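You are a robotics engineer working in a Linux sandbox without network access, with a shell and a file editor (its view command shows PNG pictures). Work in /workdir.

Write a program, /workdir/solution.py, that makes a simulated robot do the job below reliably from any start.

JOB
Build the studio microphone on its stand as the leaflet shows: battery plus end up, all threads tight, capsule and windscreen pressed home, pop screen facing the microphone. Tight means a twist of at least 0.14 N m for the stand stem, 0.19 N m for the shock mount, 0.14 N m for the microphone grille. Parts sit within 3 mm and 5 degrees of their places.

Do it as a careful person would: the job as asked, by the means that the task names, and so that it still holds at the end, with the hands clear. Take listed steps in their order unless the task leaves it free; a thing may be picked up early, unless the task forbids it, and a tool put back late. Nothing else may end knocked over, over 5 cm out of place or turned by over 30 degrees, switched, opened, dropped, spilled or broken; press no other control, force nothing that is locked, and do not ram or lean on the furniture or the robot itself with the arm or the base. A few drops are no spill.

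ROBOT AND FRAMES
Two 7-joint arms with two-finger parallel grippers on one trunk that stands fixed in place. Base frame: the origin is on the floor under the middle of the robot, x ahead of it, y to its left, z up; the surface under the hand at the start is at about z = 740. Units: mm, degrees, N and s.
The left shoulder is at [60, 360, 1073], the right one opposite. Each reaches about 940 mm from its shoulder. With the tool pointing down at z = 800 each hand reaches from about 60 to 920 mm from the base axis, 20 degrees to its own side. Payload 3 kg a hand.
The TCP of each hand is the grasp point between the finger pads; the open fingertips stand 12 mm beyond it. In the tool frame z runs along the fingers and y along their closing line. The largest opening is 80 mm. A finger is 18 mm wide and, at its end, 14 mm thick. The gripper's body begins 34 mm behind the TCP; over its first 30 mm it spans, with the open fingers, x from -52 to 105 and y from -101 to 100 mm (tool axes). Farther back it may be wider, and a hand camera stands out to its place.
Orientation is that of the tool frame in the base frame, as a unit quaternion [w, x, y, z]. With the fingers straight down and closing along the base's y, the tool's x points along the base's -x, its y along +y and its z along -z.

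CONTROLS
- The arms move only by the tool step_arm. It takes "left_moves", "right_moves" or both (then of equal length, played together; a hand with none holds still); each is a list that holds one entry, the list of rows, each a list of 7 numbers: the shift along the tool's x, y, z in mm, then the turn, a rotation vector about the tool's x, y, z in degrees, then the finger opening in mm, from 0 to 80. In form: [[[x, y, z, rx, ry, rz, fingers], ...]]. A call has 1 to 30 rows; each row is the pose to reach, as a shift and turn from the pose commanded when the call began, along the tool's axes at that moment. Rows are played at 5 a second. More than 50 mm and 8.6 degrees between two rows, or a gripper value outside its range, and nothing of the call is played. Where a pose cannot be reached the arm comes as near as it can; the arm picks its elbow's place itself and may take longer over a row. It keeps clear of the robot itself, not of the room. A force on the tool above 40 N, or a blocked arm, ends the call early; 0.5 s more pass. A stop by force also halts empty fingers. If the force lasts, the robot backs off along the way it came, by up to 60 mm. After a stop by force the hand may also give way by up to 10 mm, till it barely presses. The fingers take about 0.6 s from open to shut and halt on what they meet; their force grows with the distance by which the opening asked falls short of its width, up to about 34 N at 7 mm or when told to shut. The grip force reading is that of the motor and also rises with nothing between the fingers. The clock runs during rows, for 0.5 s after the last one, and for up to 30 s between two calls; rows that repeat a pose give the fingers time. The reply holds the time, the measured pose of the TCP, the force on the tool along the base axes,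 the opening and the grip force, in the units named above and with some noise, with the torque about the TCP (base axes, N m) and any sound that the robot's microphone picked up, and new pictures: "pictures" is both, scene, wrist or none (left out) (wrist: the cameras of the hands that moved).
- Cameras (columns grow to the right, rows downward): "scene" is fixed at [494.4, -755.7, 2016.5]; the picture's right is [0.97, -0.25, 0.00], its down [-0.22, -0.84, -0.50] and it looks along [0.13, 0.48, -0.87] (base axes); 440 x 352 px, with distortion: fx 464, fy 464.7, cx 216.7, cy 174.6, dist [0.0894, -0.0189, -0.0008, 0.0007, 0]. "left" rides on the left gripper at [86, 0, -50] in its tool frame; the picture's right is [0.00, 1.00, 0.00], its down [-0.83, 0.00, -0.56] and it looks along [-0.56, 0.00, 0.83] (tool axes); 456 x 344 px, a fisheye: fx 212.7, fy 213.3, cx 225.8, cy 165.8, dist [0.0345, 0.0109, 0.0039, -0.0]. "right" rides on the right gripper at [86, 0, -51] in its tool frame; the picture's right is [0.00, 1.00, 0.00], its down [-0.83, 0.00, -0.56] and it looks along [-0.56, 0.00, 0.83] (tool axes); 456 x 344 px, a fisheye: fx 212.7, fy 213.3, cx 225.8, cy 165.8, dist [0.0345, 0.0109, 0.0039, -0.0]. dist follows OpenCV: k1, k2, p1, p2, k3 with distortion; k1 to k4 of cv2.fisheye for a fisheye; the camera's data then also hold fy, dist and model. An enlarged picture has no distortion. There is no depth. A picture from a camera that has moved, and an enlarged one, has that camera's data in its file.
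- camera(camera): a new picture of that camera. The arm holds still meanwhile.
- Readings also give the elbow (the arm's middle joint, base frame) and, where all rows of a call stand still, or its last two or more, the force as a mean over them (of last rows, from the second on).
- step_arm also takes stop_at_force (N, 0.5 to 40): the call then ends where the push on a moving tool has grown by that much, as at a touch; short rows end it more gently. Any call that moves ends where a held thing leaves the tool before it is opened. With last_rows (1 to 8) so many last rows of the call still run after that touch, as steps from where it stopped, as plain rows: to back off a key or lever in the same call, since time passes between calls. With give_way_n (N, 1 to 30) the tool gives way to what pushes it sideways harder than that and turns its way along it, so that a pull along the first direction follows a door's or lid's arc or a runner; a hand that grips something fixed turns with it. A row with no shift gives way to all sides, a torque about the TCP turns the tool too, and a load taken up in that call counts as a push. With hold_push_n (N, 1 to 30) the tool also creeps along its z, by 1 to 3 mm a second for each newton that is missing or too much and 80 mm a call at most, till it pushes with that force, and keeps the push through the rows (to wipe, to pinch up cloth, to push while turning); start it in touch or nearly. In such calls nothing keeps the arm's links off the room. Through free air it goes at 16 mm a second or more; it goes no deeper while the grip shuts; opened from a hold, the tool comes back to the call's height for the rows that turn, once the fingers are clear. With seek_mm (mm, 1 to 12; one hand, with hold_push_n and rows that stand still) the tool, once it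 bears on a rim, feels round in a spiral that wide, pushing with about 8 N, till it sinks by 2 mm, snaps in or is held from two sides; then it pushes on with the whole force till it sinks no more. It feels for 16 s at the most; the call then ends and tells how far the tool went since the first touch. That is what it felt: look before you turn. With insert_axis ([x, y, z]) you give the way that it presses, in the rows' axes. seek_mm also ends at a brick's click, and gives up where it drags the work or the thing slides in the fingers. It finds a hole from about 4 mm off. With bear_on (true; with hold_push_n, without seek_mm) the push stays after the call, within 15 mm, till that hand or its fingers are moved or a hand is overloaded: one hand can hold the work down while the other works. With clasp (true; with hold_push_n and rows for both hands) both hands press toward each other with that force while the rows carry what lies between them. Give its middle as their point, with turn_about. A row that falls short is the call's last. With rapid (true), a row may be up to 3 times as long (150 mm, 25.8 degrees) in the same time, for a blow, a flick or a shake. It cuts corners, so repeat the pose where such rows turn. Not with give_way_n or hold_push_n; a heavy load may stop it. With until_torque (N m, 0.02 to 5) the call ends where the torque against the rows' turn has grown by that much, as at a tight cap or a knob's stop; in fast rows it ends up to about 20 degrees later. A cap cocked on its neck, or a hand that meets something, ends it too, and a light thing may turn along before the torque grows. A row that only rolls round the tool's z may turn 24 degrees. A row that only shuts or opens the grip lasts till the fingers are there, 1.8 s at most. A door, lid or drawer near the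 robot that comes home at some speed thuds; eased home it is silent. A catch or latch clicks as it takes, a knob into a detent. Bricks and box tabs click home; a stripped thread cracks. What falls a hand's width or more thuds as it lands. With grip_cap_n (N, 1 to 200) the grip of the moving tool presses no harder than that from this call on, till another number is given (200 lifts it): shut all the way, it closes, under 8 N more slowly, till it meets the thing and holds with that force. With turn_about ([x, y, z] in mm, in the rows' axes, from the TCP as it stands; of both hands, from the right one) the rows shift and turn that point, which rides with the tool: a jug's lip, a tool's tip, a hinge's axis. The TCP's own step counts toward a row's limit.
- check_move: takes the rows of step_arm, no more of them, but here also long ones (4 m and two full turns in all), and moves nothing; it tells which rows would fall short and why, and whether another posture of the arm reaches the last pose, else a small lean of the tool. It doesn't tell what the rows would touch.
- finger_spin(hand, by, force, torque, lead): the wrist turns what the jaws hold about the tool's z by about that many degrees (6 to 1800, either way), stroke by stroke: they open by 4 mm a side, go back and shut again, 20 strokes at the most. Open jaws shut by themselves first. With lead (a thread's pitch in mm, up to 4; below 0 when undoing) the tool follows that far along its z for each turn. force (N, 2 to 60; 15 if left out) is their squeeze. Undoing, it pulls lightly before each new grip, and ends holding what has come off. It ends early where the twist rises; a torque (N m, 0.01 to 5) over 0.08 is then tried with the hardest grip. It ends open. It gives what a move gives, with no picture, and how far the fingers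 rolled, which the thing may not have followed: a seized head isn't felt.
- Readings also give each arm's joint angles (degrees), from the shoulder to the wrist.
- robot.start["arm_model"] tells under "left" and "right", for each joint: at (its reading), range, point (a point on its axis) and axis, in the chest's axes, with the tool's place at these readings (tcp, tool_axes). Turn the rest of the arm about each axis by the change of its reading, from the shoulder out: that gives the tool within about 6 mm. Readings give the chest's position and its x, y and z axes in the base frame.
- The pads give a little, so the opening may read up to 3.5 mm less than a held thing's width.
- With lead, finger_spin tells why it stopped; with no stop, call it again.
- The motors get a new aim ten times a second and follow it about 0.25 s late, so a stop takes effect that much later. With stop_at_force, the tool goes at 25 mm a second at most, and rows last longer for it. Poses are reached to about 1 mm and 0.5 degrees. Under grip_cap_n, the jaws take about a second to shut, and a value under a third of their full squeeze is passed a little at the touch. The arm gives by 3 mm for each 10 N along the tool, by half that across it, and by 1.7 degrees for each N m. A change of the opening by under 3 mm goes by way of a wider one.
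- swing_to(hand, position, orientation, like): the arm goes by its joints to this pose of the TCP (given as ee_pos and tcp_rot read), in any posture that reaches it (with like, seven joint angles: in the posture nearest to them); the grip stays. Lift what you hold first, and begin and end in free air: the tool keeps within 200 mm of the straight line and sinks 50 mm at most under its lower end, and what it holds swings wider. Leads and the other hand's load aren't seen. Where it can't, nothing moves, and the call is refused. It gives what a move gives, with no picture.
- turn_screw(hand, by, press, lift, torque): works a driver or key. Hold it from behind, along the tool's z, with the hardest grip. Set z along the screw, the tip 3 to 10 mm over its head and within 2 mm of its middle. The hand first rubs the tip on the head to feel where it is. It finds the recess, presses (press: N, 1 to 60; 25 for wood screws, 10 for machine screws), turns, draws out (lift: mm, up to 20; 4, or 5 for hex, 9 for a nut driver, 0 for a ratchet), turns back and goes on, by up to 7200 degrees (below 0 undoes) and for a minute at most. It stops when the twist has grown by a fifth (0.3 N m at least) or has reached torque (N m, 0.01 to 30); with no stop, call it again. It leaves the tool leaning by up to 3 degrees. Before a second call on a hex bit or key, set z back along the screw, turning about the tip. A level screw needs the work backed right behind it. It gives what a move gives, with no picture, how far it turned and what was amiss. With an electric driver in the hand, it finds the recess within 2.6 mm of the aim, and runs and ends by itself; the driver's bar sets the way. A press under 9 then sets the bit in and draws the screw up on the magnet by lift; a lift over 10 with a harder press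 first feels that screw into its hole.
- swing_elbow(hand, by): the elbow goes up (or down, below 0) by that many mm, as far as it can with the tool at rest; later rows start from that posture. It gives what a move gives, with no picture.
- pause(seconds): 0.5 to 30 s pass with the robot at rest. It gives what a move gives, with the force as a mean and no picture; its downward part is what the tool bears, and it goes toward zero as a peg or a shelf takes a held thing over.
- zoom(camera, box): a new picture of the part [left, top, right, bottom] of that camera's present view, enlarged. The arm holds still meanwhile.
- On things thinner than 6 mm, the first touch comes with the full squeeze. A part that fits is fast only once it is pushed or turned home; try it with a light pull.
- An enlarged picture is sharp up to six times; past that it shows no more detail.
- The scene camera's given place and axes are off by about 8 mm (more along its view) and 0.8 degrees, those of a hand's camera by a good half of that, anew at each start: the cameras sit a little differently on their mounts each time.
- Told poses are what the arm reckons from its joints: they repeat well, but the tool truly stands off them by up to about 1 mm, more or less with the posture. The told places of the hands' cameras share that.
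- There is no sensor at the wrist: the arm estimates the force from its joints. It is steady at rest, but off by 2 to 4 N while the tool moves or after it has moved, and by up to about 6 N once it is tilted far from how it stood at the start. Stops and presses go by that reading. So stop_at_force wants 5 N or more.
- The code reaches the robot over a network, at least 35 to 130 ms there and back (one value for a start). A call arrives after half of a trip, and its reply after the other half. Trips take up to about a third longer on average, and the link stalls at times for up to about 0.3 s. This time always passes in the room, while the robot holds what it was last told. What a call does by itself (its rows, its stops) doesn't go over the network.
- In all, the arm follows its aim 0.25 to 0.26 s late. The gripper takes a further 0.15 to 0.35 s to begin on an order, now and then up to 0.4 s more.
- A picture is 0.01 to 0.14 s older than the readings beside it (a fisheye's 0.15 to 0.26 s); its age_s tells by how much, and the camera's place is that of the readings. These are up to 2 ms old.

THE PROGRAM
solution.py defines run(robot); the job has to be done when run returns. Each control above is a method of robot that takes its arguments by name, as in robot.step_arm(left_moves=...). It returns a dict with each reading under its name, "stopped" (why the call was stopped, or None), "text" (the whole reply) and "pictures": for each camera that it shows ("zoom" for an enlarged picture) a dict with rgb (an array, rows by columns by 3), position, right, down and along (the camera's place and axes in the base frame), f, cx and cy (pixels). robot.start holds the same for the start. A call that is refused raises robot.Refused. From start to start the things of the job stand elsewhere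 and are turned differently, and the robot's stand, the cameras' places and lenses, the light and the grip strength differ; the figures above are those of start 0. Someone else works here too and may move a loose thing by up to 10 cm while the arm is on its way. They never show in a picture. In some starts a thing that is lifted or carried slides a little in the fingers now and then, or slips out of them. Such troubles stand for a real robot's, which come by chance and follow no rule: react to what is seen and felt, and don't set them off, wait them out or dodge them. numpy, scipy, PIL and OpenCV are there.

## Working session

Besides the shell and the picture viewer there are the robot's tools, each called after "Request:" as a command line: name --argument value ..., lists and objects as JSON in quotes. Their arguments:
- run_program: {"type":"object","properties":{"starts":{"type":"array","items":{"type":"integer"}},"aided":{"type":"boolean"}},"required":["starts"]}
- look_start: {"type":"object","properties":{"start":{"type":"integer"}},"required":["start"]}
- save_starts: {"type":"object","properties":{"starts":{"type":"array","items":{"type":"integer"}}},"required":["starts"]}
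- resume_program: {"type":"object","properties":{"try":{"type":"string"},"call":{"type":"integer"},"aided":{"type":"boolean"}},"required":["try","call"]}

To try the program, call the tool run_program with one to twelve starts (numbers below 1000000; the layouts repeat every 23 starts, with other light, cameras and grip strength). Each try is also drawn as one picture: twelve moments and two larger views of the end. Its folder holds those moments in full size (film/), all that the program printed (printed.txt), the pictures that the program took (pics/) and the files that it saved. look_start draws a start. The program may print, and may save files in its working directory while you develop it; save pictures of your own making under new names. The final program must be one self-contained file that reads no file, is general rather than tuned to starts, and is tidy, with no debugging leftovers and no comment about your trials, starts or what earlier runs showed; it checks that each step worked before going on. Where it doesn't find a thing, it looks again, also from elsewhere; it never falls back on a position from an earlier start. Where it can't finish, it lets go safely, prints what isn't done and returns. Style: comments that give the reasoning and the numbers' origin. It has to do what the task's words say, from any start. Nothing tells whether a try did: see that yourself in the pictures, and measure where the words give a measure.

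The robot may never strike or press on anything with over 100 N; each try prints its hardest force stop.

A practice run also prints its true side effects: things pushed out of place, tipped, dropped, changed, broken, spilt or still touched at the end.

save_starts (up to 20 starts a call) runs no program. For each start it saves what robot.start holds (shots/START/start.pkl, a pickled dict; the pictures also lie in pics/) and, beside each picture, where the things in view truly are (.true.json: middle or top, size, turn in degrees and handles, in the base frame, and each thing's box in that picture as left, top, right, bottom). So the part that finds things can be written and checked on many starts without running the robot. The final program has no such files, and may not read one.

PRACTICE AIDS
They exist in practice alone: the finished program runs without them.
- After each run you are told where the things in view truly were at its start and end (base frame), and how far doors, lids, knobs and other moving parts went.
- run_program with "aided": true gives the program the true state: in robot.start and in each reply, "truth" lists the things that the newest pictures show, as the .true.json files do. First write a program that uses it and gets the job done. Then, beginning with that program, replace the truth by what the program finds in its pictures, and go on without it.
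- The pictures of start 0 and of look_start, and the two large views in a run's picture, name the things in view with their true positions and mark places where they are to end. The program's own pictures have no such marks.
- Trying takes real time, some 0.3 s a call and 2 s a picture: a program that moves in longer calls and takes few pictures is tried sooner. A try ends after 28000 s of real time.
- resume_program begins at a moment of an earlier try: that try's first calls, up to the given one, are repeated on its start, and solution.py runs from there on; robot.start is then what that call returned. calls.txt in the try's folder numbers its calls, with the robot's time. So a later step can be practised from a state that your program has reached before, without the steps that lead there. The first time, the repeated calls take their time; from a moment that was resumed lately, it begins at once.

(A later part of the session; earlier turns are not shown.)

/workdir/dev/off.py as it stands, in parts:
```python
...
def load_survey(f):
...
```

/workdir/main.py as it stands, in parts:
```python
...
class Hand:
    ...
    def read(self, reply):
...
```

```bash
cd /workdir && cat src/a_core.py
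```

```text
"""Builds the studio microphone on its stand, in the leaflet's order.

Every part is known by its shape. It is found, and later measured, by laying the edges
of that shape over enlarged pictures from the hands' cameras. Units: mm, degrees, N, s.
"""
import itertools

import cv2
import numpy as np
from scipy.spatial.transform import Rotation

TABLE = 740.0                       # height of the table top, from the task
UP = np.array([0.0, 0.0, 1.0])


class Trouble(Exception):
    """A step that did not work, and that trying again has not mended."""


def rot(vector):
    """Rotation matrix of a rotation vector in degrees."""
    return Rotation.from_rotvec(np.asarray(vector, float), degrees=True).as_matrix()


def rotvec(matrix):
    return Rotation.from_matrix(matrix).as_rotvec(degrees=True)


def unit(v):
    return v / np.maximum(np.linalg.norm(v, axis=-1, keepdims=True), 1e-9)


def bearing(v):
    return np.degrees(np.arctan2(v[1], v[0]))


def wrap(angle, period=360.0):
    return (angle + period / 2) % period - period / 2


def level(yaw):
    """The level unit vector with this bearing."""
    return rot(yaw * UP)[:, 0]


# ---------------------------------------------------------------- shapes

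class Lathe:
    """A turned shape, given by its outline as (radius, height) corners.

    Each corner is a circle that shows as an edge, except those listed in `smooth`.
    """
    rim_only = False

    def __init__(self, outline, at=(0, 0, 0), axes=np.eye(3), smooth=()):
        self.outline = np.array(outline, float)
        self.at, self.axes, self.smooth = np.array(at, float), axes, smooth

    def edges(self, eye):
        """Points and tangents of the circles, and of the flanks as seen from the eye."""
        eye = (eye - self.at) @ self.axes
        facing = np.arctan2(eye[1], eye[0])
        points, tangents = [], []
        for i, (r, z) in enumerate(self.outline):
            if r > 0 and i not in self.smooth:
                a = facing + np.linspace(0, 2 * np.pi, int(16 + 2.5 * r), endpoint=False)
                points.append(np.c_[r * np.cos(a), r * np.sin(a), z + 0 * a])
                tangents.append(np.c_[-np.sin(a), np.cos(a), 0 * a])
        for (r0, z0), (r1, z1) in zip(self.outline[:-1], self.outline[1:]):
            if z1 - z0 < 1.5:
                continue
            # The line of sight grazes a cone where cos(angle) = radius at eye level / range.
            graze = (r0 + (r1 - r0) / (z1 - z0) * (eye[2] - z0)) / (np.hypot(*eye[:2]) + 1e-6)
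            if abs(graze) < 1:
                n = int((z1 - z0) / 1.5)
                for a in facing + np.arccos(graze) * np.array([-1, 1]):
                    out = np.array([np.cos(a), np.sin(a), 0])
                    foot, run = out * r0 + z0 * UP, out * (r1 - r0) + (z1 - z0) * UP
                    points.append(foot + run * (np.arange(n)[:, None] + 0.5) / n)
                    tangents.append(np.tile(unit(run), (n, 1)))
        return np.vstack(points) @ self.axes.T + self.at, np.vstack(tangents) @ self.axes.T

    def distance(self, points):
        """Distance to the surface, below zero inside."""
        q = (points - self.at) @ self.axes
        r, z = np.hypot(q[..., 0], q[..., 1]), q[..., 2]
        nearest, inside = np.full(r.shape, 1e3), np.zeros(r.shape, bool)
        for (r0, z0), (r1, z1) in zip(self.outline, np.roll(self.outline, -1, 0)):
            dr, dz = r1 - r0, z1 - z0
            if r0 == r1 == 0 or dr == dz == 0:
                continue
            t = np.clip(((r - r0) * dr + (z - z0) * dz) / (dr * dr + dz * dz), 0, 1)
            nearest = np.minimum(nearest, np.hypot(r - r0 - t * dr, z - z0 - t * dz))
            if dz:
                inside ^= ((z0 > z) != (z1 > z)) & (r < r0 + (z - z0) * dr / dz)
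        return np.where(inside, -nearest, nearest)

    def skin(self):
        """Points about 4 mm apart all over the surface."""
        rings = []
        for p, q in zip(self.outline, np.roll(self.outline, -1, 0)):
            for r, z in np.linspace(p, q, int(np.linalg.norm(q - p) / 4) + 1, endpoint=False):
                a = np.linspace(0, 2 * np.pi, int(1.6 * r) + 1, endpoint=False)
                rings.append(np.c_[r * np.cos(a), r * np.sin(a), z + 0 * a])
        return np.vstack(rings) @ self.axes.T + self.at


class Block:
    """A box between two corners. With `corner`, its upright edges are rounded that much,
    and only its rim against the table is looked for."""

    def __init__(self, low, high, corner=0.0):
        low, high = np.minimum(low, high), np.maximum(low, high)
        self.at, self.half = (low + high) / 2, (high - low) / 2
        self.corner, self.rim_only = corner, corner > 0

    def edges(self, eye):
        points, tangents = [], []
        for i in range(2 if self.corner else 3):
            j, k = (i + 1) % 3, (i + 2) % 3
            n = int(min(1.4 * self.half[i], 40))
            for u, v in itertools.product({-self.half[j], self.half[j]},
                                          {-self.half[k], self.half[k]}):
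                line = np.zeros((n, 3))
                line[:, i] = np.linspace(-0.9, 0.9, n) * (self.half[i] - self.corner)
                line[:, j], line[:, k] = u, v
                points.append(line)
                tangents.append(np.tile(np.eye(3)[i], (n, 1)))
        return np.vstack(points) + self.at, np.vstack(tangents)

    def distance(self, points):
        q = np.abs(points - self.at) - self.half
        x, y, z = q[..., 0] + self.corner, q[..., 1] + self.corner, q[..., 2]
        flat = (np.hypot(np.maximum(x, 0), np.maximum(y, 0))
                + np.minimum(np.maximum(x, y), 0) - self.corner)
        return np.where((flat > 0) & (z > 0), np.hypot(flat, z), np.maximum(flat, z))

    def skin(self):
        lines = [np.linspace(-h, h, int(h / 3) + 2) for h in self.half]
        grid = np.stack(np.meshgrid(*lines), -1).reshape(-1, 3) + self.at
        return grid[np.abs(self.distance(grid)) < 2]


def square(half, z0, z1, x=0.0, y=0.0):
    return Block((x - half, y - half, z0), (x + half, y + half, z1))


class Thing:
    """Shapes that move as one. `pos` is the middle of its foot, `axes` its orientation."""
    SIGHT_STEPS = np.array([0.6, 1, 1.6, 2.5, 4, 6, 9, 12, 16, 20, 25, 30, 36, 43, 50, 60, 75])

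    def __init__(self, name, shapes):
        self.name, self.shapes = name, shapes
        self.pos, self.axes = None, np.eye(3)
        self.own_skin = np.vstack([shape.skin() for shape in shapes])
        self.height = self.own_skin[:, 2].max()
        self.radius = np.hypot(*self.own_skin[:, :2].T).max()

    def put(self, pos, axes=None):
        self.pos = np.array(pos, float)
        self.axes = self.axes if axes is None else axes

    def point(self, height):
        return self.pos + height * self.axes[:, 2]

    @property
    def yaw(self):
        return bearing(self.axes[:, 0])

    @property
    def lean(self):
        return np.degrees(np.arccos(np.clip(self.axes[2, 2], -1, 1)))

    def skin(self):
        return self.own_skin @ self.axes.T + self.pos

    def distance(self, points):
        local = (points - self.pos) @ self.axes
        return np.min([shape.distance(local) for shape in self.shapes], axis=0)

    def hides(self, points, eye):
        """Which of the points this thing hides from the eye, or comes within 0.7 mm of hiding."""
        way, middle = unit(eye - points), self.point(self.height / 2)
        reach = np.linalg.norm(self.own_skin - self.height / 2 * UP, axis=1).max()
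        along = ((middle - points) * way).sum(1)
        near = np.linalg.norm(points + along[:, None] * way - middle, axis=1) < reach + 1
        steps = along[near, None] + np.arange(-reach, reach, 3.0)
        steps = np.clip(steps, 2.5, np.linalg.norm(eye - points[near], axis=1)[:, None] - 40)
        hidden = np.zeros(len(points), bool)
        samples = points[near, None] + way[near, None] * steps[..., None]
        hidden[near] = (self.distance(samples) < 0.7).any(1)
        return hidden

    def edges(self, eye):
        """The edges that face the eye: points and tangents in the thing's own frame."""
        eye = (eye - self.pos) @ self.axes
        found = []
        for shape in self.shapes:
            points, tangents = shape.edges(eye)
            sight = unit(eye - points)[:, None] * self.SIGHT_STEPS[:, None]
            clear = np.ones(len(points), bool)
            for other in self.shapes:
                clear &= (other.distance(points[:, None] + sight) > -0.03).all(1)
            if shape.rim_only:
                clear &= (shape.distance(points[:, None] - sight) > -0.03).all(1)
            found.append(np.c_[points, tangents][clear])
        found = np.vstack(found)
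        return found[:, :3], found[:, 3:]


# The kit. All sizes were measured by fitting these shapes to close pictures from several sides.
STUD = np.array([0.0, 25.0, 0.0])       # where the stud and the post's socket stand on the base
SOCKET = np.array([0.0, -50.0, 0.0])
SHAPES = {
    "base": [
        Block((-59.7, -84.6, 0), (59.7, 84.6, 14.8), corner=32),
        Lathe([(0, 16), (16, 16), (14, 20), (4.9, 20), (4.9, 30), (4, 31.8), (0, 31.8)],
              at=STUD, smooth=(4,)),
        square(8.4, 16, 40, y=SOCKET[1]), square(6.5, 40, 40, y=SOCKET[1])],
    "parts stand": [Block((-79.5, -67, 0.5), (79.5, 67, 8.3), corner=1)],
    "stem": [Lathe([(0, 0), (11, 0), (11, 14), (11, 38.6), (9.8, 39.7), (4.9, 39.7),
                    (4.9, 48.5), (4, 49), (4, 50.6), (0, 50.6)], smooth=(3, 6, 7))],
    "shock mount": [
        Lathe([(0, 0), (12, 0), (12, 12), (19, 12), (19, 49.8), (16.7, 49.8), (15.4, 48.4),
               (15.4, 17), (0, 17)], smooth=(2, 3, 7)),
        Lathe([(24.9, 16), (28.9, 16), (28.9, 20.4), (24.9, 20.4)]),
        Lathe([(24.9, 42), (28.9, 42), (28.9, 46.5), (24.9, 46.5)])],
    "body": [Lathe([(0, 0), (14.9, 0.5), (14.9, 96.9), (11.9, 96.9), (11.9, 114), (11.2, 115),
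                    (8.5, 115), (7.5, 113.8), (7.5, 55), (0, 55)], smooth=(8,))],
    "name cube": [square(25, 0, 30), Lathe([(15.6, 30)])],
    "battery": [Lathe([(0, 0), (7.1, 0.5), (7.1, 36.2), (7.1, 48.9), (2.4, 48.9), (2.4, 50.3),
                       (0, 50.3)], smooth=(4,))],
    "ring": [Lathe([(12.4, 0), (16.95, 0.4), (16.95, 8.5), (16.4, 9), (13.4, 9), (12.4, 8)],
                   smooth=(2,))],
    "capsule": [Lathe([(0, 0), (7.1, 0), (7.1, 8), (11.6, 8), (11.6, 28), (10, 32), (0, 32)],
                      smooth=(2, 4))],
    "grille": [Lathe([(0, 0), (16.6, 0), (16.6, 10), (21.05, 14.5), (21.05, 42), (17.9, 48.3),
                      (10, 49.6), (0, 50)], smooth=(2, 6))],
    "windscreen": [Lathe([(0, 0), (28.4, 0.5), (28.4, 37.3), (26.6, 45), (20, 50.5), (10, 53.5),
                          (0, 54)], smooth=(3, 4, 5))],
    "post": [square(4.95, 0, 139.5)],
    "pop screen": [
        square(8.35, 0, 26.5),
        Lathe([(0, -1), (34.8, -1), (34.8, -3.8), (39.7, -3.8), (39.7, 3.8), (34.8, 3.8),
               (34.8, 1), (0, 1)], at=(0, 0, 65.5), axes=rot([0, 90, 0]), smooth=(1, 6))],
}


def gripper_shapes(opening):
    """The hand in its tool frame: sizes from the task, and from pictures of it."""
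    shapes = [Block((-22, -104, -110), (22, 104, -34)),     # body
              Block((-46, -46, -300), (46, 46, -95)),       # wrist
              Block((-33, -90, -150), (33, 90, -75)),       # flange and handle
              Block((-53, -18, -80), (-22, 18, -43)),       # block at the back
              Block((68, -15, -80), (106, 15, -36)),        # camera
              Block((22, -8, -98), (75, 8, -60))]           # its stalk
    for side in (-1, 1):
        inner = side * opening / 2
        shapes += [Block((-9, inner, -7), (9, inner + side * 14.5, 12)),
                   Block((-10.5, inner + side * 8, -34), (10.5, inner + side * 26, -7))]
    return shapes
```

```bash
cd /workdir && cat src/b_vision.py src/c_hand.py
```

```text
# ---------------------------------------------------------------- measuring in pictures

class View:
    """An enlarged picture of a hand's camera, with that camera's corrected place."""

    def __init__(self, picture, hand):
        self.hand, self.rgb = hand, picture["rgb"]
        self.f, self.centre = picture["f"], np.array([picture["cx"], picture["cy"]])
        self.told_eye = np.array(picture["position"], float)
        self.told_axes = np.array([picture[k] for k in ("right", "down", "along")]).T
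        self.shift = np.zeros(3)        # by how much this arm's reckoning is off here
        self.image = cv2.GaussianBlur(self.rgb.astype(np.float32), (0, 0), 0.8)
        self.grippers, self.fields = [], {}

    @property
    def eye(self):
        return self.told_eye + self.told_axes @ self.hand.mount[:3] + self.shift

    @property
    def axes(self):
        return self.told_axes @ rot(self.hand.mount[3:])

    def pixels(self, points):
        q = (points - self.eye) @ self.axes
        return q[..., :2] / np.maximum(q[..., 2:], 1.0) * self.f + self.centre

    def inside(self, pixels):
        return ((pixels > 4) & (pixels < np.array(self.rgb.shape[1::-1]) - 5)).all(-1)

    def scale(self, point):
        """Pixels per mm at this point."""
        return self.f / max((point - self.eye) @ self.axes[:, 2], 1.0)

    def edge_strength(self, pixels, across, blur):
        """How well the picture has edges at these pixels that lie square to `across`: -1 to 1.

        Gradients count by their doubled angle, so it doesn't matter which side is darker,
        and they saturate at a few grey levels, so a faint outline counts like a strong one.
        """
        blur = max(0.5, round(2 * blur) / 2)
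        if blur not in self.fields:
            gx, gy = (cv2.Sobel(self.image, -1, *d) / 8 for d in ((1, 0), (0, 1)))
            power = (gx * gx + gy * gy).sum(2)
            field = np.dstack([(gx * gx - gy * gy).sum(2), 2 * (gx * gy).sum(2)])
            field /= (power + 6 + 3 * np.median(power))[..., None]
            self.fields[blur] = cv2.GaussianBlur(field, (0, 0), blur)
        field = sample(self.fields[blur], pixels)
        nx, ny = across[..., 0], across[..., 1]
        return field[..., 0] * (nx * nx - ny * ny) + field[..., 1] * 2 * nx * ny

    def normals(self, points, tangents):
        pixels = self.pixels(points)
        along = unit(self.pixels(points + 0.1 * tangents) - pixels)
        return pixels, along[..., ::-1] * [-1, 1]

    def nearest_edges(self, pixels, across, reach):
        """For each pixel: how far along `across` the best edge lies, and its worth, 0 to 1."""
        steps = np.arange(-reach - 1, reach + 1.1, 0.5)
        line = pixels[:, None] + across[:, None] * steps[:, None]
        aside = 1.5 * across[:, None, ::-1] * [-1, 1]
        profile = sum(sample(self.image, line + k * aside, cv2.INTER_CUBIC) for k in (-1, 0, 1)) / 3
        slope, steps = np.linalg.norm(profile[:, 2:] - profile[:, :-2], axis=2), steps[2:-2]
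        left, middle, right = slope[:, :-2], slope[:, 1:-1], slope[:, 2:]
        merit = middle * np.exp(-(steps / reach) ** 2) * ((middle > left) & (middle >= right))
        best = np.arange(len(pixels)), merit.argmax(1)
        left, middle, right = left[best], middle[best], right[best]
        offset = steps[best[1]] + 0.25 * (left - right) / np.minimum(left + right - 2 * middle, -1e-6)
        return offset, np.where(merit[best] > 0, middle ** 2 / (middle ** 2 + 40), 0)

    def visible_edges(self, thing, others):
        """The thing's edges (own frame) that are in the picture and behind nothing else."""
        points, tangents = thing.edges(self.eye)
        world = points @ thing.axes.T + thing.pos
        keep = self.inside(self.pixels(world))
        for other in [*others, *self.grippers]:
            if other is not thing and other.pos is not None and keep.any():
                keep[keep] = ~other.hides(world[keep], self.eye)
        return points[keep], tangents[keep]


def sample(image, pixels, how=cv2.INTER_LINEAR):
    """The image's values at an array of pixels; zero outside."""
    flat = pixels.reshape(-1, 2).astype(np.float32)
    rows = np.resize(flat, (len(flat) // 1024 + 1, 1024, 2))
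    values = cv2.remap(image, rows, None, how).reshape(rows.size // 2, -1)
    return values[:len(flat)].reshape(*pixels.shape[:-1], -1)


class Slack:
    """How far a thing may be from where it is thought to be: standard deviations of a shift
    along, and a turn about, three axes through a pivot."""

    def __init__(self, thing, shift, turn=(0, 0, 0), axes=np.eye(3), pivot=None):
        self.thing, self.axes = thing, axes
        self.sigma = np.maximum(np.array([*shift, *turn], float), 1e-3)
        self.pivot = thing.pos.copy() if pivot is None else pivot
        self.pos0, self.axes0 = thing.pos.copy(), thing.axes.copy()
        self.change = np.zeros(6)

    def poses(self, changes):
        turns = rot(changes[..., 3:] @ self.axes.T)
        return (self.pivot + changes[..., :3] @ self.axes.T + turns @ (self.pos0 - self.pivot),
                turns @ self.axes0)

    def apply(self, change):
        self.change = change
        self.thing.put(*self.poses(change))


def sweep(views, slack, others):
    """Tries a grid of poses over 2.5 deviations, then finer ones round the best, and moves the
    thing to where most of its edges lie on edges of the pictures."""
    thing = slack.thing
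    edges = [view.visible_edges(thing, others) for view in views]
    # A turn counts by how far it moves the thing's farthest point.
    local = (thing.skin() - slack.pivot) @ slack.axes
    lever = [np.radians(np.hypot(local[:, i - 1], local[:, i - 2]).max()) for i in range(3)]
    mm_per_unit = np.array([1, 1, 1, *lever])
    span, step = 2.5 * slack.sigma * mm_per_unit, 0.4
    while np.prod(2 * (span // step) + 1) > 6000:
        step *= 1.15
    while True:
        lines = [np.arange(-(s // step), s // step + 1) * step for s in span]
        changes = slack.change + np.stack(np.meshgrid(*lines), -1).reshape(-1, 6) / mm_per_unit
        pos, axes = slack.poses(changes)
        score, count = np.zeros(len(changes)), 1
        for view, (points, tangents) in zip(views, edges):
            if len(points):
                pick = slice(None, None, len(points) // 150 + 1)
                pixels, across = view.normals(points[pick] @ axes.swapaxes(1, 2) + pos[:, None],
                                              tangents[pick] @ axes.swapaxes(1, 2))
                blur = 0.5 * step * view.scale(thing.pos)
                score += view.edge_strength(pixels, across, blur).sum(1)
                count += pixels.shape[1]
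        score *= np.exp(-0.02 * ((changes / slack.sigma) ** 2).sum(1))
        slack.apply(changes[score.argmax()])
        if step < 0.6:
            return
        span, step = np.minimum(span, 1.3 * step), step / 2.5


def settle(views, slacks, others, view_slack=None, calibrate=None, reaches=(1.2, 0.7, 0.4, 0.3)):
    """Least-squares fit of things' edges to the pictures' edges, searched ever more narrowly
    (`reaches`, in mm). `view_slack` lets each view shift, since the arms' reckoning is off by
    up to 1 mm; `calibrate` is a hand whose camera's mounting is fitted as well.

    Returns, for each thing, the share of its visible edges that the pictures bear out.
    """
    view_slack = view_slack or [0.0] * len(views)
    sigma = np.concatenate([s.sigma for s in slacks] + [[max(v, 1e-3)] * 3 for v in view_slack]
                           + [[4, 4, 4, 0.5, 0.5, 0.5]])
    first_view = 6 * len(slacks)
    for reach in reaches:
        rows, misses, worths, owners = [], [], [], []
        for (i, slack), (j, view) in itertools.product(enumerate(slacks), enumerate(views)):
            thing = slack.thing
            points, tangents = view.visible_edges(thing, others)
            if not len(points):
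                continue
            points = points @ thing.axes.T + thing.pos
            pixels, across = view.normals(points, tangents @ thing.axes.T)
            scale = view.scale(points.mean(0))
            miss, worth = view.nearest_edges(pixels, across, max(2.0, round(reach * scale)))
            # How each miss changes as its point moves, and so with each unknown.
            g = np.stack([((view.pixels(points + 0.01 * e) - pixels) * across).sum(1) / 0.01
                          for e in np.eye(3)], 1)
            row = np.zeros((len(points), len(sigma)))
            pivot = slack.pivot + slack.axes @ slack.change[:3]
            row[:, 6 * i:6 * i + 6] = np.c_[g @ slack.axes,
                                            np.radians(np.cross(points - pivot, g)) @ slack.axes]
            row[:, first_view + 3 * j:first_view + 3 * j + 3] = -g
            if view.hand is calibrate:
                row[:, -6:] = -np.c_[g @ view.axes,
                                     np.radians(np.cross(points - view.eye, g)) @ view.axes]
            # Misses are counted in units of their expected size: half a pixel of blur, and
            # 0.1 mm for the facets that the round parts really have.
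            noise = np.hypot(0.5, 0.1 * scale)
            rows.append(row / noise)
            misses.append(miss / noise)
            worths.append(worth)
            owners.append(np.full(len(points), i))
        if not rows:
            return [0.0] * len(slacks)
        rows, misses, worths, owners = map(np.concatenate, (rows, misses, worths, owners))
        state = np.concatenate([s.change for s in slacks] + [v.shift for v in views]
                               + [calibrate.mount if calibrate else np.zeros(6)])
        step = np.zeros(len(sigma))
        for width in np.geomspace(max(1.5, 5 * reach), 1.5, 5):
            # Neighbouring points err alike, so eight of them count as one.
            weight = worths / (1 + ((misses - rows @ step) / width) ** 2) ** 2 / 8
            step = np.linalg.solve(rows.T @ (rows * weight[:, None]) + np.diag(sigma ** -2.0),
                                   rows.T @ (weight * misses) - state / sigma ** 2)
        state += step
        for i, slack in enumerate(slacks):
            slack.apply(state[6 * i:6 * i + 6])
        for j, view in enumerate(views):
            view.shift = state[first_view + 3 * j:first_view + 3 * j + 3]
        if calibrate:
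            calibrate.mount = state[-6:]
    borne_out = np.minimum(1, 2 * worths) * (np.abs(misses - rows @ step) < 2)
    return [borne_out[owners == i].sum() / max(30, (owners == i).sum()) for i in range(len(slacks))]


# ---------------------------------------------------------------- the hands

CAMERA_AT = np.array([86.0, 0.0, -50.0])        # in the tool frame, from the task
CAMERA_PITCH = 56.0                             # it looks this far below level with the tool upright


def attitude(yaw, tilt):
    """Tool axes with the closing line level: the camera looks along the bearing `yaw`, and the
    fingers lean that way by `tilt` from straight down (below 0 they lean back at the camera)."""
    return rot(yaw * UP) @ rot([0, -tilt, 0]) @ np.diag([-1.0, 1.0, -1.0])


class Hand:
    """One arm. A pose is five numbers: the TCP's x, y, z, then yaw and tilt."""

    def __init__(self, robot, side):
        self.robot, self.side = robot, side
        self.outward = 1 if side == "left" else -1
        self.shoulder = np.array([60.0, 360.0 * self.outward, 1073.0])
        self.mount = np.zeros(6)        # correction of the camera's told place and axes
        self.yaw, self.held, self.other = 0.0, None, None
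        self.read(robot.start)
        self.grip = self.width
        start = robot.start["pictures"][side]
        self.lens = start["f"], np.array([start["cx"], start["cy"]]), start["dist"][0]
        self.picture_size = np.array(start["rgb"].shape[1::-1])
        self.camera_axes = self.axes.T @ np.array([start[k] for k in ("right", "down", "along")]).T

    def read(self, reply):
        self.reply = reply
        self.pos = np.array(reply[self.side + "_ee_pos"], float)
        self.axes = Rotation.from_quat(np.roll(reply[self.side + "_tcp_rot"], -1)).as_matrix()
        self.force = np.array(reply[self.side + "_force"], float)
        self.width = reply[self.side + "_width"]
        # The yaw is counted on through whole turns, because the wrist's range is.
        self.yaw += wrap(bearing(self.axes[:, 1]) - 90 - self.yaw)
        self.tilt = np.degrees(np.arctan2(self.axes[:, 2] @ level(self.yaw), -self.axes[2, 2]))
        if self.held:
            self.held.put(self.pos + self.axes @ self.held_at, self.axes @ self.held_axes)

    @property
    def pose(self):
        return np.array([*self.pos, self.yaw, self.tilt])

    def hold(self, thing):
        """From now on the thing rides with the tool, as it stands now."""
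        self.held = thing
        self.held_at = (thing.pos - self.pos) @ self.axes
        self.held_axes = self.axes.T @ thing.axes

    def call(self, control, **arguments):
        reply = getattr(self.robot, control)(**arguments)
        for hand in (self, self.other):
            hand.read(reply)
        return reply

    def row(self, pose):
        return [float(v) for v in (*(pose[:3] - self.pos) @ self.axes,
                                   *rotvec(self.axes.T @ attitude(*pose[3:])), self.grip)]

    def play(self, poses, **options):
        """Sends the poses as rows; they count from the pose as read, so errors don't add up."""
        for first in range(0, len(poses), 30):
            rows = [self.row(pose) for pose in poses[first:first + 30]]
            self.yaw = (self.yaw + poses[first:first + 30][-1][3]) / 2
            reply = self.call("step_arm", **{self.side + "_moves": [rows]}, **options)
            if reply["stopped"]:
                break
        return reply

    def move(self, *poses, step=35.0, rest=0, **options):
        """Goes in straight lines through the poses, `step` mm a row, and rests some rows."""
        path = [self.pose]
        for pose in poses:
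            way = pose - path[-1]
            rows = max(np.linalg.norm(way[:3]) / step, np.linalg.norm(way[3:]) / 7.5)
            path += list(np.linspace(path[-1], pose, int(rows) + 2)[1:])
        return self.play(path[1:] + path[-1:] * rest, **options)

    def fingers(self, opening, **options):
        self.grip = float(np.clip(opening, 0, 80))
        return self.call("step_arm", **{self.side + "_moves": [[[0.0] * 6 + [self.grip]]]}, **options)

    def gripper(self):
        thing = Thing("gripper", gripper_shapes(self.width))
        thing.put(self.pos, self.axes)
        return thing

    def zoom(self, point, radius):
        """An enlarged picture of what lies within `radius` of the point."""
        f, centre, k1 = self.lens
        q = ((point - self.pos) @ self.axes - CAMERA_AT) @ self.camera_axes
        angle = np.arctan2(np.hypot(*q[:2]), q[2])
        middle = centre + f * angle * (1 + k1 * angle ** 2) * unit(q[:2])
        # Six times is all the detail that there is; past 130 pixels the corners stretch badly.
        half = np.clip(f * np.arctan(radius / np.linalg.norm(q)), self.picture_size[0] / 12, 130)
        middle = np.clip(middle, half, self.picture_size - half)
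        box = [float(v) for v in (*(middle - half), *(middle + half))]
        view = View(self.robot.zoom(camera=self.side, box=box)["pictures"]["zoom"], self)
        view.grippers = [self.gripper(), self.other.gripper()]
        return view
```

```bash
cd /workdir && cat dev/common.py dev/off.py; cat dev/e17.py
```

```text
# ---- dev helpers
import pickle
TRUE={'stand stem':'stem','shock mount':'shock mount','microphone body':'body','name cube':'name cube','green battery':'battery','orange channel ring':'ring','microphone capsule':'capsule','microphone grille':'grille','red windscreen':'windscreen','square post':'post','pop screen':'pop screen','microphone stand base':'base','microphone parts stand':'parts stand'}
def show(h,tag=''):
    r=h.reply
    extra=[l for l in r['text'].split('\n') if not l.startswith(('clock','left_','right_','chest')) and 'joints allow' not in l]
    print(tag,h.side[0],'t',r['clock'],'p',r[h.side+'_ee_pos'],'yt %.1f %.1f'%(h.yaw,h.tilt),'F',r[h.side+'_force'],'Tz',r[h.side+'_torque'][2],'w',h.width,'gf',r[h.side+'_grasp_force'],'J',[round(j) for j in r[h.side+'_joint angles']],r['stopped'] or '',*extra)
def truth(reply,name):
    for t in reply.get('truth') or []:
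        if TRUE.get(t['name'])==name: return t
def tshow(h,name):
    r=h.robot.camera(camera=h.side); t=truth(r,name)
    print('  true',name,t and {k:v for k,v in t.items() if k not in('name','size','box')})
_n=[0]
def draw(views,things,others,tag=''):
    ims=[]
    for v in views:
        im=np.ascontiguousarray((255*(v.rgb[...,::-1]/255.)**.7).astype(np.uint8))
        for t,col in zip(things,[(0,255,0),(0,0,255),(255,128,0),(0,255,255),(255,0,255)]*4):
            p,_=v.visible_edges(t,others)
            for u in v.pixels(p@t.axes.T+t.pos): cv2.circle(im,tuple(int(x) for x in np.round(u*8)),6,col,-1,cv2.LINE_AA,3)
        ims.append(np.ascontiguousarray(im[::-1,::-1]))
    im=np.hstack(ims); cv2.putText(im,tag,(3,30),0,.5,(0,255,255))
    _n[0]+=1; cv2.imwrite('fit_%03d.jpg'%_n[0],im)
    return im
class W: pass
def setup(robot,cal=True):
    w=W(); w.robot=robot
    w.L,w.R=Hand(robot,'left'),Hand(robot,'right'); w.L.other,w.R.other=w.R,w.L
    w.T={n:Thing(n,s) for n,s in SHAPES.items()}
    return w
def from_truth(w,tr):
    for t in tr:
        n=TRUE.get(t['name'])
        if n: w.T[n].put([*t['centre'][:2],t['foot_top_z'][0]],rot((t['yaw']+(90 if n=='base' else 0))*UP))
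def park(h): 
    h.move(np.array([*h.pos[:2],max(h.pos[2],1000),h.yaw,h.tilt]),np.array([450,380*h.outward,1050,0,0]))
def calibrate(w,h):
    b=w.T['base']; views=[]; pos=[]; p0=b.pos.copy()
    for dx,yaw,tilt in ((-40,0,0),(-40,-80,0),(-40,-160,0),(-110,0,25)):
        h.move(np.array([*(p0+[dx,40*h.outward,190]),yaw*h.outward,tilt]),rest=2)
        v=h.zoom(b.point(15),100); b.put(p0); s=Slack(b,(5,5,3)); sweep([v],s,[]); settle([v],[s],[]); views.append(v); pos.append(b.pos)
    b.put([*np.mean(pos,0)[:2],740])
    for v,p in zip(views,pos): v.shift=b.pos-p
    sup=settle(views,[Slack(b,(3,3,0),(0,0,1))],[],[.3]*len(views),h,reaches=(1.2,1.2,.7,.4,.3))
    print(h.side,h.mount.round(2),b.pos.round(2),round(b.yaw,2),np.round(sup,2))
def look(h,P,yaw,pitch,dist):
    d=level(yaw)*np.cos(np.radians(pitch))-UP*np.sin(np.radians(pitch)); tilt=max(0,56-pitch-10)
    return np.array([*(P-dist*d-attitude(yaw,tilt)@CAMERA_AT),yaw,tilt])
def pick(w,h,n,height,yaw,tilt,width,cap=200,back=60,off=0):
    t=w.T[n]; O=list(w.T.values())
    g=np.array([*(t.point(height)+off*level(yaw)),yaw,tilt]); pre=g-[*(attitude(yaw,tilt)[:,2]*back),0,0]
    h.grip=min(80,width+16)
    top=max(930,h.pos[2])
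    h.move(np.array([*h.pos[:2],top,h.yaw,h.tilt]),np.array([*pre[:2],max(930,pre[2]),yaw,tilt]),pre,rest=2)
    v=h.zoom(t.point(t.height/2),np.hypot(t.radius,t.height/2)+8); s=Slack(t,(2,2,.4)); p0=t.pos.copy(); sweep([v],s,O); sup=settle([v],[s],O)
    print(n,'seen',t.pos.round(2),(t.pos-p0).round(2),np.round(sup,2)); draw([v],[t],O,n)
    g=np.array([*(t.point(height)+off*level(yaw)),yaw,tilt]); h.move(g,step=15,rest=1); h.move(g,rest=1); show(h,'at')
    h.fingers(0,grip_cap_n=cap); show(h,'shut'); h.hold(t)
    h.move(h.pose+[0,0,60,0,0],step=15); show(h,'lifted')
def measure(w,h,t,tg,mate,obs=True,tag=''):
    """mate: point where part's foot is to meet the target"""
    O=list(w.T.values()); mid=t.point(t.height*.3); rad=max(np.hypot(t.radius,t.height*.6)+10,35)
    vs=[h.zoom(mid,rad)]+([h.other.zoom(mid,rad)] if obs else [])
    p0,a0,q0=t.pos.copy(),t.axes.copy(),tg.pos.copy()
    for views in ([vs[:1],vs] if obs else [vs]):
        t.put(p0,a0); tg.put(q0)
        axes=rot(h.yaw*UP)
        s1=Slack(t,(1,.5,1),(.3,1,0),axes,h.pos); s2=Slack(tg,(.7,.7,.4))
        sup=settle(views,[s1,s2],O,[0,1.2][:len(views)],reaches=(2,1.2,.7,.4,.3))
        print(tag,len(views),'held',s1.change.round(2)[:5],'target',s2.change.round(2)[:3],'off',(t.pos-tg.pos-tg.axes@mate).round(2),np.round(sup,2),views[-1].shift.round(1))
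    draw(vs,[t,tg],O,tag); h.hold(t)
    return tg.pos+tg.axes@mate-t.pos
def exact(h,pose):
    for i in range(3):
        h.move(pose,rest=1)
        e=h.pose-pose
        if np.abs(e[:2]).max()<.15: break
    print('  exact',i,e.round(2))
class Count:
    def __init__(s,robot,n=0): s._r=robot; s.n=n; s.start=robot.start; s.Refused=robot.Refused
    def __getattr__(s,k):
        f=getattr(s._r,k)
        def g(**kw):
            s.n+=1; r=f(**kw)
            side='right' if 'right_moves' in kw or 'right' in (kw.get('hand'),kw.get('camera')) else 'left'
            ex=[l for l in r['text'].split('\n') if not l.startswith(('clock','left_','right_','chest','stops so far')) and 'joints allow' not in l]
            with open('log.txt','a') as o:
                if side+'_ee_pos' in r: print(s.n,k,side[0],r['clock'],r[side+'_ee_pos'],'F',r[side+'_force'],'w',r[side+'_width'],[round(j) for j in r[side+'_joint angles']],'e%d'%r[side+'_elbow'][2],*ex,file=o)
                else: print(s.n,k,*ex,file=o)
            return r
        return g
def save(w,tag):
    w.L.call('pause',seconds=.5)
    st={'n':w.robot.n,'T':{n:(t.pos,t.axes) for n,t in w.T.items()},'H':{h.side:(h.mount,h.yaw,h.grip,h.held and h.held.name,getattr(h,'held_at',None),getattr(h,'held_axes',None),h.camera_axes) for h in(w.L,w.R)}}
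    pickle.dump(st,open('ck_%s.pkl'%tag,'wb')); print('CHECKPOINT',tag,w.robot.n)
def load(robot,path):
    st=pickle.load(open('/workdir/runs/'+path,'rb'))
    robot=Count(robot,st['n']); robot.start=dict(robot.start,pictures=pickle.load(open('/workdir/shots/7/start.pkl','rb'))['pictures'])
    w=setup(robot)
    for n,(p,a) in st['T'].items(): w.T[n].pos,w.T[n].axes=p,a
    for h in(w.L,w.R):
        h.mount,h.yaw,h.grip,n,h.held_at,h.held_axes,h.camera_axes=st['H'][h.side]; h.held=n and w.T[n]; h.read(robot.start)
    return w
def exact(h,pose):
    for i in range(3):
        h.move(pose+[0,0,3,0,0],pose,step=3.5,rest=1)
        e=h.pose-pose
        if np.abs(e[:2]).max()<.25: break
    print('  exact',i,e.round(2))
def hover(w,h,n,tg,mate,yaw,tilt,gap=3,obs=None):
    t=w.T[n]; S=tg.pos+tg.axes@mate
    if obs is not None: h.other.move(look(h.other,S+[0,0,15],obs,25,310))
    rel=attitude(yaw,tilt)@h.held_at
    goal=np.array([*(S+[0,0,gap]-rel),yaw,tilt]); top=max(goal[2]+25,930-rel[2])
    top=min(top,goal[2]+25) if goal[2]>900 else top
    h.move(np.array([*h.pos[:2],max(top,h.pos[2]),h.yaw,h.tilt]),np.array([*goal[:2],top,yaw,tilt])); h.move(goal,rest=2); show(h,'hover')
    d=measure(w,h,t,tg,mate,obs is not None); exact(h,h.pose+[d[0],d[1],d[2]+gap,0,0])
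    return h.pos[2]-(t.pos[2]-(tg.pos+tg.axes@mate)[2])
def sink(h,z0,depth,force=6,step=1.2):
    h.move(np.array([*h.pos[:2],z0-depth,h.yaw,h.tilt]),step=step,stop_at_force=force); print('  sunk %.1f'%(z0-h.pos[2]),'F',h.force,'stopped' if h.reply['stopped'] else '',h.pos, [l for l in h.reply['text'].split('\n') if 'ound' in l or 'lick' in l])
def extra(h): return [l[:110] for l in h.reply['text'].split('\n') if not l.startswith(('clock','left_','right_','chest')) and 'joints allow' not in l]
def stroke(h,deg,per,lead,**kw):
    n=int(np.ceil(abs(deg)/per)); y0=h.yaw
    rows=[[0,0,lead*deg/360*k/n,0,0,deg*k/n,h.grip] for k in range(1,n+1)]
    h.call('step_arm',**{h.side+'_moves':[rows]},**kw); return y0-h.yaw
def tz(h): return h.reply[h.side+'_torque'][2]
def yaws(h,*names):
    r=h.robot.camera(camera=h.other.side)
    return [(t['yaw'],t['centre'][0],t['centre'][1],t['foot_top_z'][0],t['tilt']) if t else None for t in (truth(r,n) for n in names)]
def spin(h,width,y0,span,cap,n,*names):
    for i in range(n):
        h.fingers(width+10); h.move(np.array([*h.pos,y0,0])) if i==0 else stroke(h,h.yaw-y0,24,0)
        h.fingers(0,grip_cap_n=cap); t=tz(h); d=stroke(h,span,12,1.5,until_torque=.2)
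        print('  stroke',i,'%d'%d,t,tz(h),h.force,h.width,yaws(h,*names) if i%3==0 or h.reply['stopped'] else '',extra(h))
        if h.reply['stopped']: break
def release(h,width,up=60):
    h.fingers(min(80,width+12)); h.held=None; h.move(h.pose+[0,0,up,0,0],step=20)
def back(h,d=150): h.move(h.pose+[*(-d*level(h.yaw)+[0,0,60]),0,0]); park(h)
def exact(h,pose):
    h.move(pose+[0,0,2,0,0],pose,step=3.5,rest=1); print('  exact',(h.pose-pose).round(2))
"""offline helpers"""
import pickle,glob,json,time,sys
exec(open('/workdir/main.py').read())
TRUE={'stand stem':'stem','shock mount':'shock mount','microphone body':'body','name cube':'name cube','green battery':'battery','orange channel ring':'ring','microphone capsule':'capsule','microphone grille':'grille','red windscreen':'windscreen','square post':'post','pop screen':'pop screen','microphone stand base':'base','microphone parts stand':'parts stand'}
class FH:
    def __init__(s,side,mount): s.side,s.mount=side,mount
def load_survey(f):
    d=pickle.load(open(f,'rb')); H={k:FH(k,m) for k,m in d['mount'].items()}; vs=[]
    for side,pic,gs in d['views']:
        v=View(pic,H[side])
        for p,a in gs:
            g=Thing('gripper',gripper_shapes(80)); g.put(p,a); v.grippers.append(g)
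        vs.append(v)
    tr={TRUE[k]:(np.array([*t['centre'][:2],t['foot_top_z'][0]]),t['yaw']+(90 if TRUE[k]=='base' else 0)) for k,t in d['truth'].items() if k in TRUE}
    return vs,tr,H
def run(robot):
    robot=Count(robot); w=setup(robot); L,R,T=w.L,w.R,w.T
    tr={}
    def note(h):
        for t in h.robot.camera(camera=h.side).get('truth') or []: tr[t['name']]=t
    for t in robot.start['truth']: tr[t['name']]=t
    def far(h): h.move(np.array([*h.pos[:2],max(h.pos[2],1050),h.yaw,h.tilt]),np.array([400,540*h.outward,1080,0,0]))
    far(L); far(R); views=[]
    for h,ys in((L,(540,360,180,0)),(R,(-360,-180,0))):
        for y in ys:
            h.move(np.array([560,y,1100,0,0]),rest=2); views.append(h.zoom(np.array([700,y,740.]),250))
        note(h); b=tr['microphone stand base']; T['base'].put([*b['centre'][:2],740],np.eye(3))
        b=T['base']; p0=b.pos.copy(); d=(p0-h.shoulder)*[1,1,0]; az=bearing(d); D=np.linalg.norm(d); vs=[]; pos=[]
        for back_,yaw,tilt in ((130,0,25),(60,0,0),(60,-80,0),(60,-160,0)):
            p=h.shoulder+level(az)*min(D-back_,780); h.move(np.array([*p[:2],935,az+yaw*h.outward,tilt]),rest=2)
            v=h.zoom(b.point(15),100); b.put(p0); s=Slack(b,(5,5,3)); sweep([v],s,[]); settle([v],[s],[]); vs.append(v); pos.append(b.pos)
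        b.put([*np.mean(pos,0)[:2],740])
        for v,p in zip(vs,pos): v.shift=b.pos-p
        sup=settle(vs,[Slack(b,(3,3,0),(0,0,1))],[],[.3]*len(vs),h,reaches=(1.2,1.2,.7,.4,.3))
        open('cal.txt','a').write(str((h.side,h.mount.round(2),b.pos.round(2),round(b.yaw,2),np.round(sup,2)))+'\n')
        views+=vs; far(h)
    pickle.dump({'views':[(v.hand.side,dict(rgb=v.rgb,f=v.f,cx=v.centre[0],cy=v.centre[1],position=v.told_eye,right=v.told_axes[:,0],down=v.told_axes[:,1],along=v.told_axes[:,2]),[(g.pos,g.axes) for g in v.grippers]) for v in views],'mount':{'left':L.mount,'right':R.mount},'truth':tr},open('survey.pkl','wb'))
```

View /workdir/start0/pics/000_scene.png

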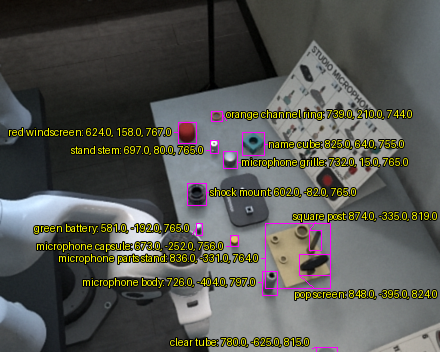

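```bash
cd /workdir && ls dev tmp && cat > /tmp/m.py <<'E'
exec(open('/workdir/dev/off.py').read())
vs,tr,H=load_survey('/workdir/runs/027_start57/survey.pkl')
ims=[np.ascontiguousarray(vs[i].rgb[...,::-1]) for i in (0,1,2,3,8,9,10,4)]
cv2.imwrite('/workdir/tmp/m.jpg',np.vstack([np.hstack(ims[:4]),np.hstack(ims[4:])]))
for k,v in tr.items(): print(k,v)
print(vs[0].f,vs[0].centre,vs[0].eye,vs[0].axes)
E
python3 /tmp/m.py
```

```text
dev:
common.py
dims.py
dims2.py
dims3.py
dims4.py
e1.py
e10.py
e11.py
e12.py
e13.py
e14.py
e15.py
e16.py
e17.py
e2.py
e3.py
e4.py
e5.py
e6.py
e7.py
e8.py
e9.py
exp.py
lib0.py
lib1.py
mont.py
off.py
vis1.py

tmp:
a.png
b.png
c.png
c1.py
cal7.pkl
m.py
s.py
scenes0.png
scenes1.png
t.py
t2.py
truth.json
body (array([ 919., -127.,  740.]), 50.0)
name cube (array([815., 278., 740.]), -38.0)
battery (array([606.,  65., 740.]), -147.0)
ring (array([838., 432., 740.]), 177.0)
post (array([ 753., -275.,  749.]), -91.0)
pop screen (array([ 722., -332.,  771.]), -91.0)
stem (array([620., 212., 740.]), -107.0)
shock mount (array([659., -47., 740.]), 28.0)
capsule (array([ 711., -119.,  740.]), 61.0)
grille (array([897.,  80., 740.]), 108.0)
windscreen (array([725., 189., 740.]), -75.0)
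parts stand (array([ 715., -268.,  740.]), -91.0)
base (array([790.,  25., 740.]), 0.0)
383.9 [228.1 277.6] [ 476.62860056  539.05877854 1144.70694121] [[ 1.82158083e-03  8.24650611e-01  5.65556692e-01]
 [ 9.99998944e-01 -9.93370684e-04 -1.61383497e-03]
 [-7.64763467e-04  5.65558310e-01 -8.24651674e-01]]
```

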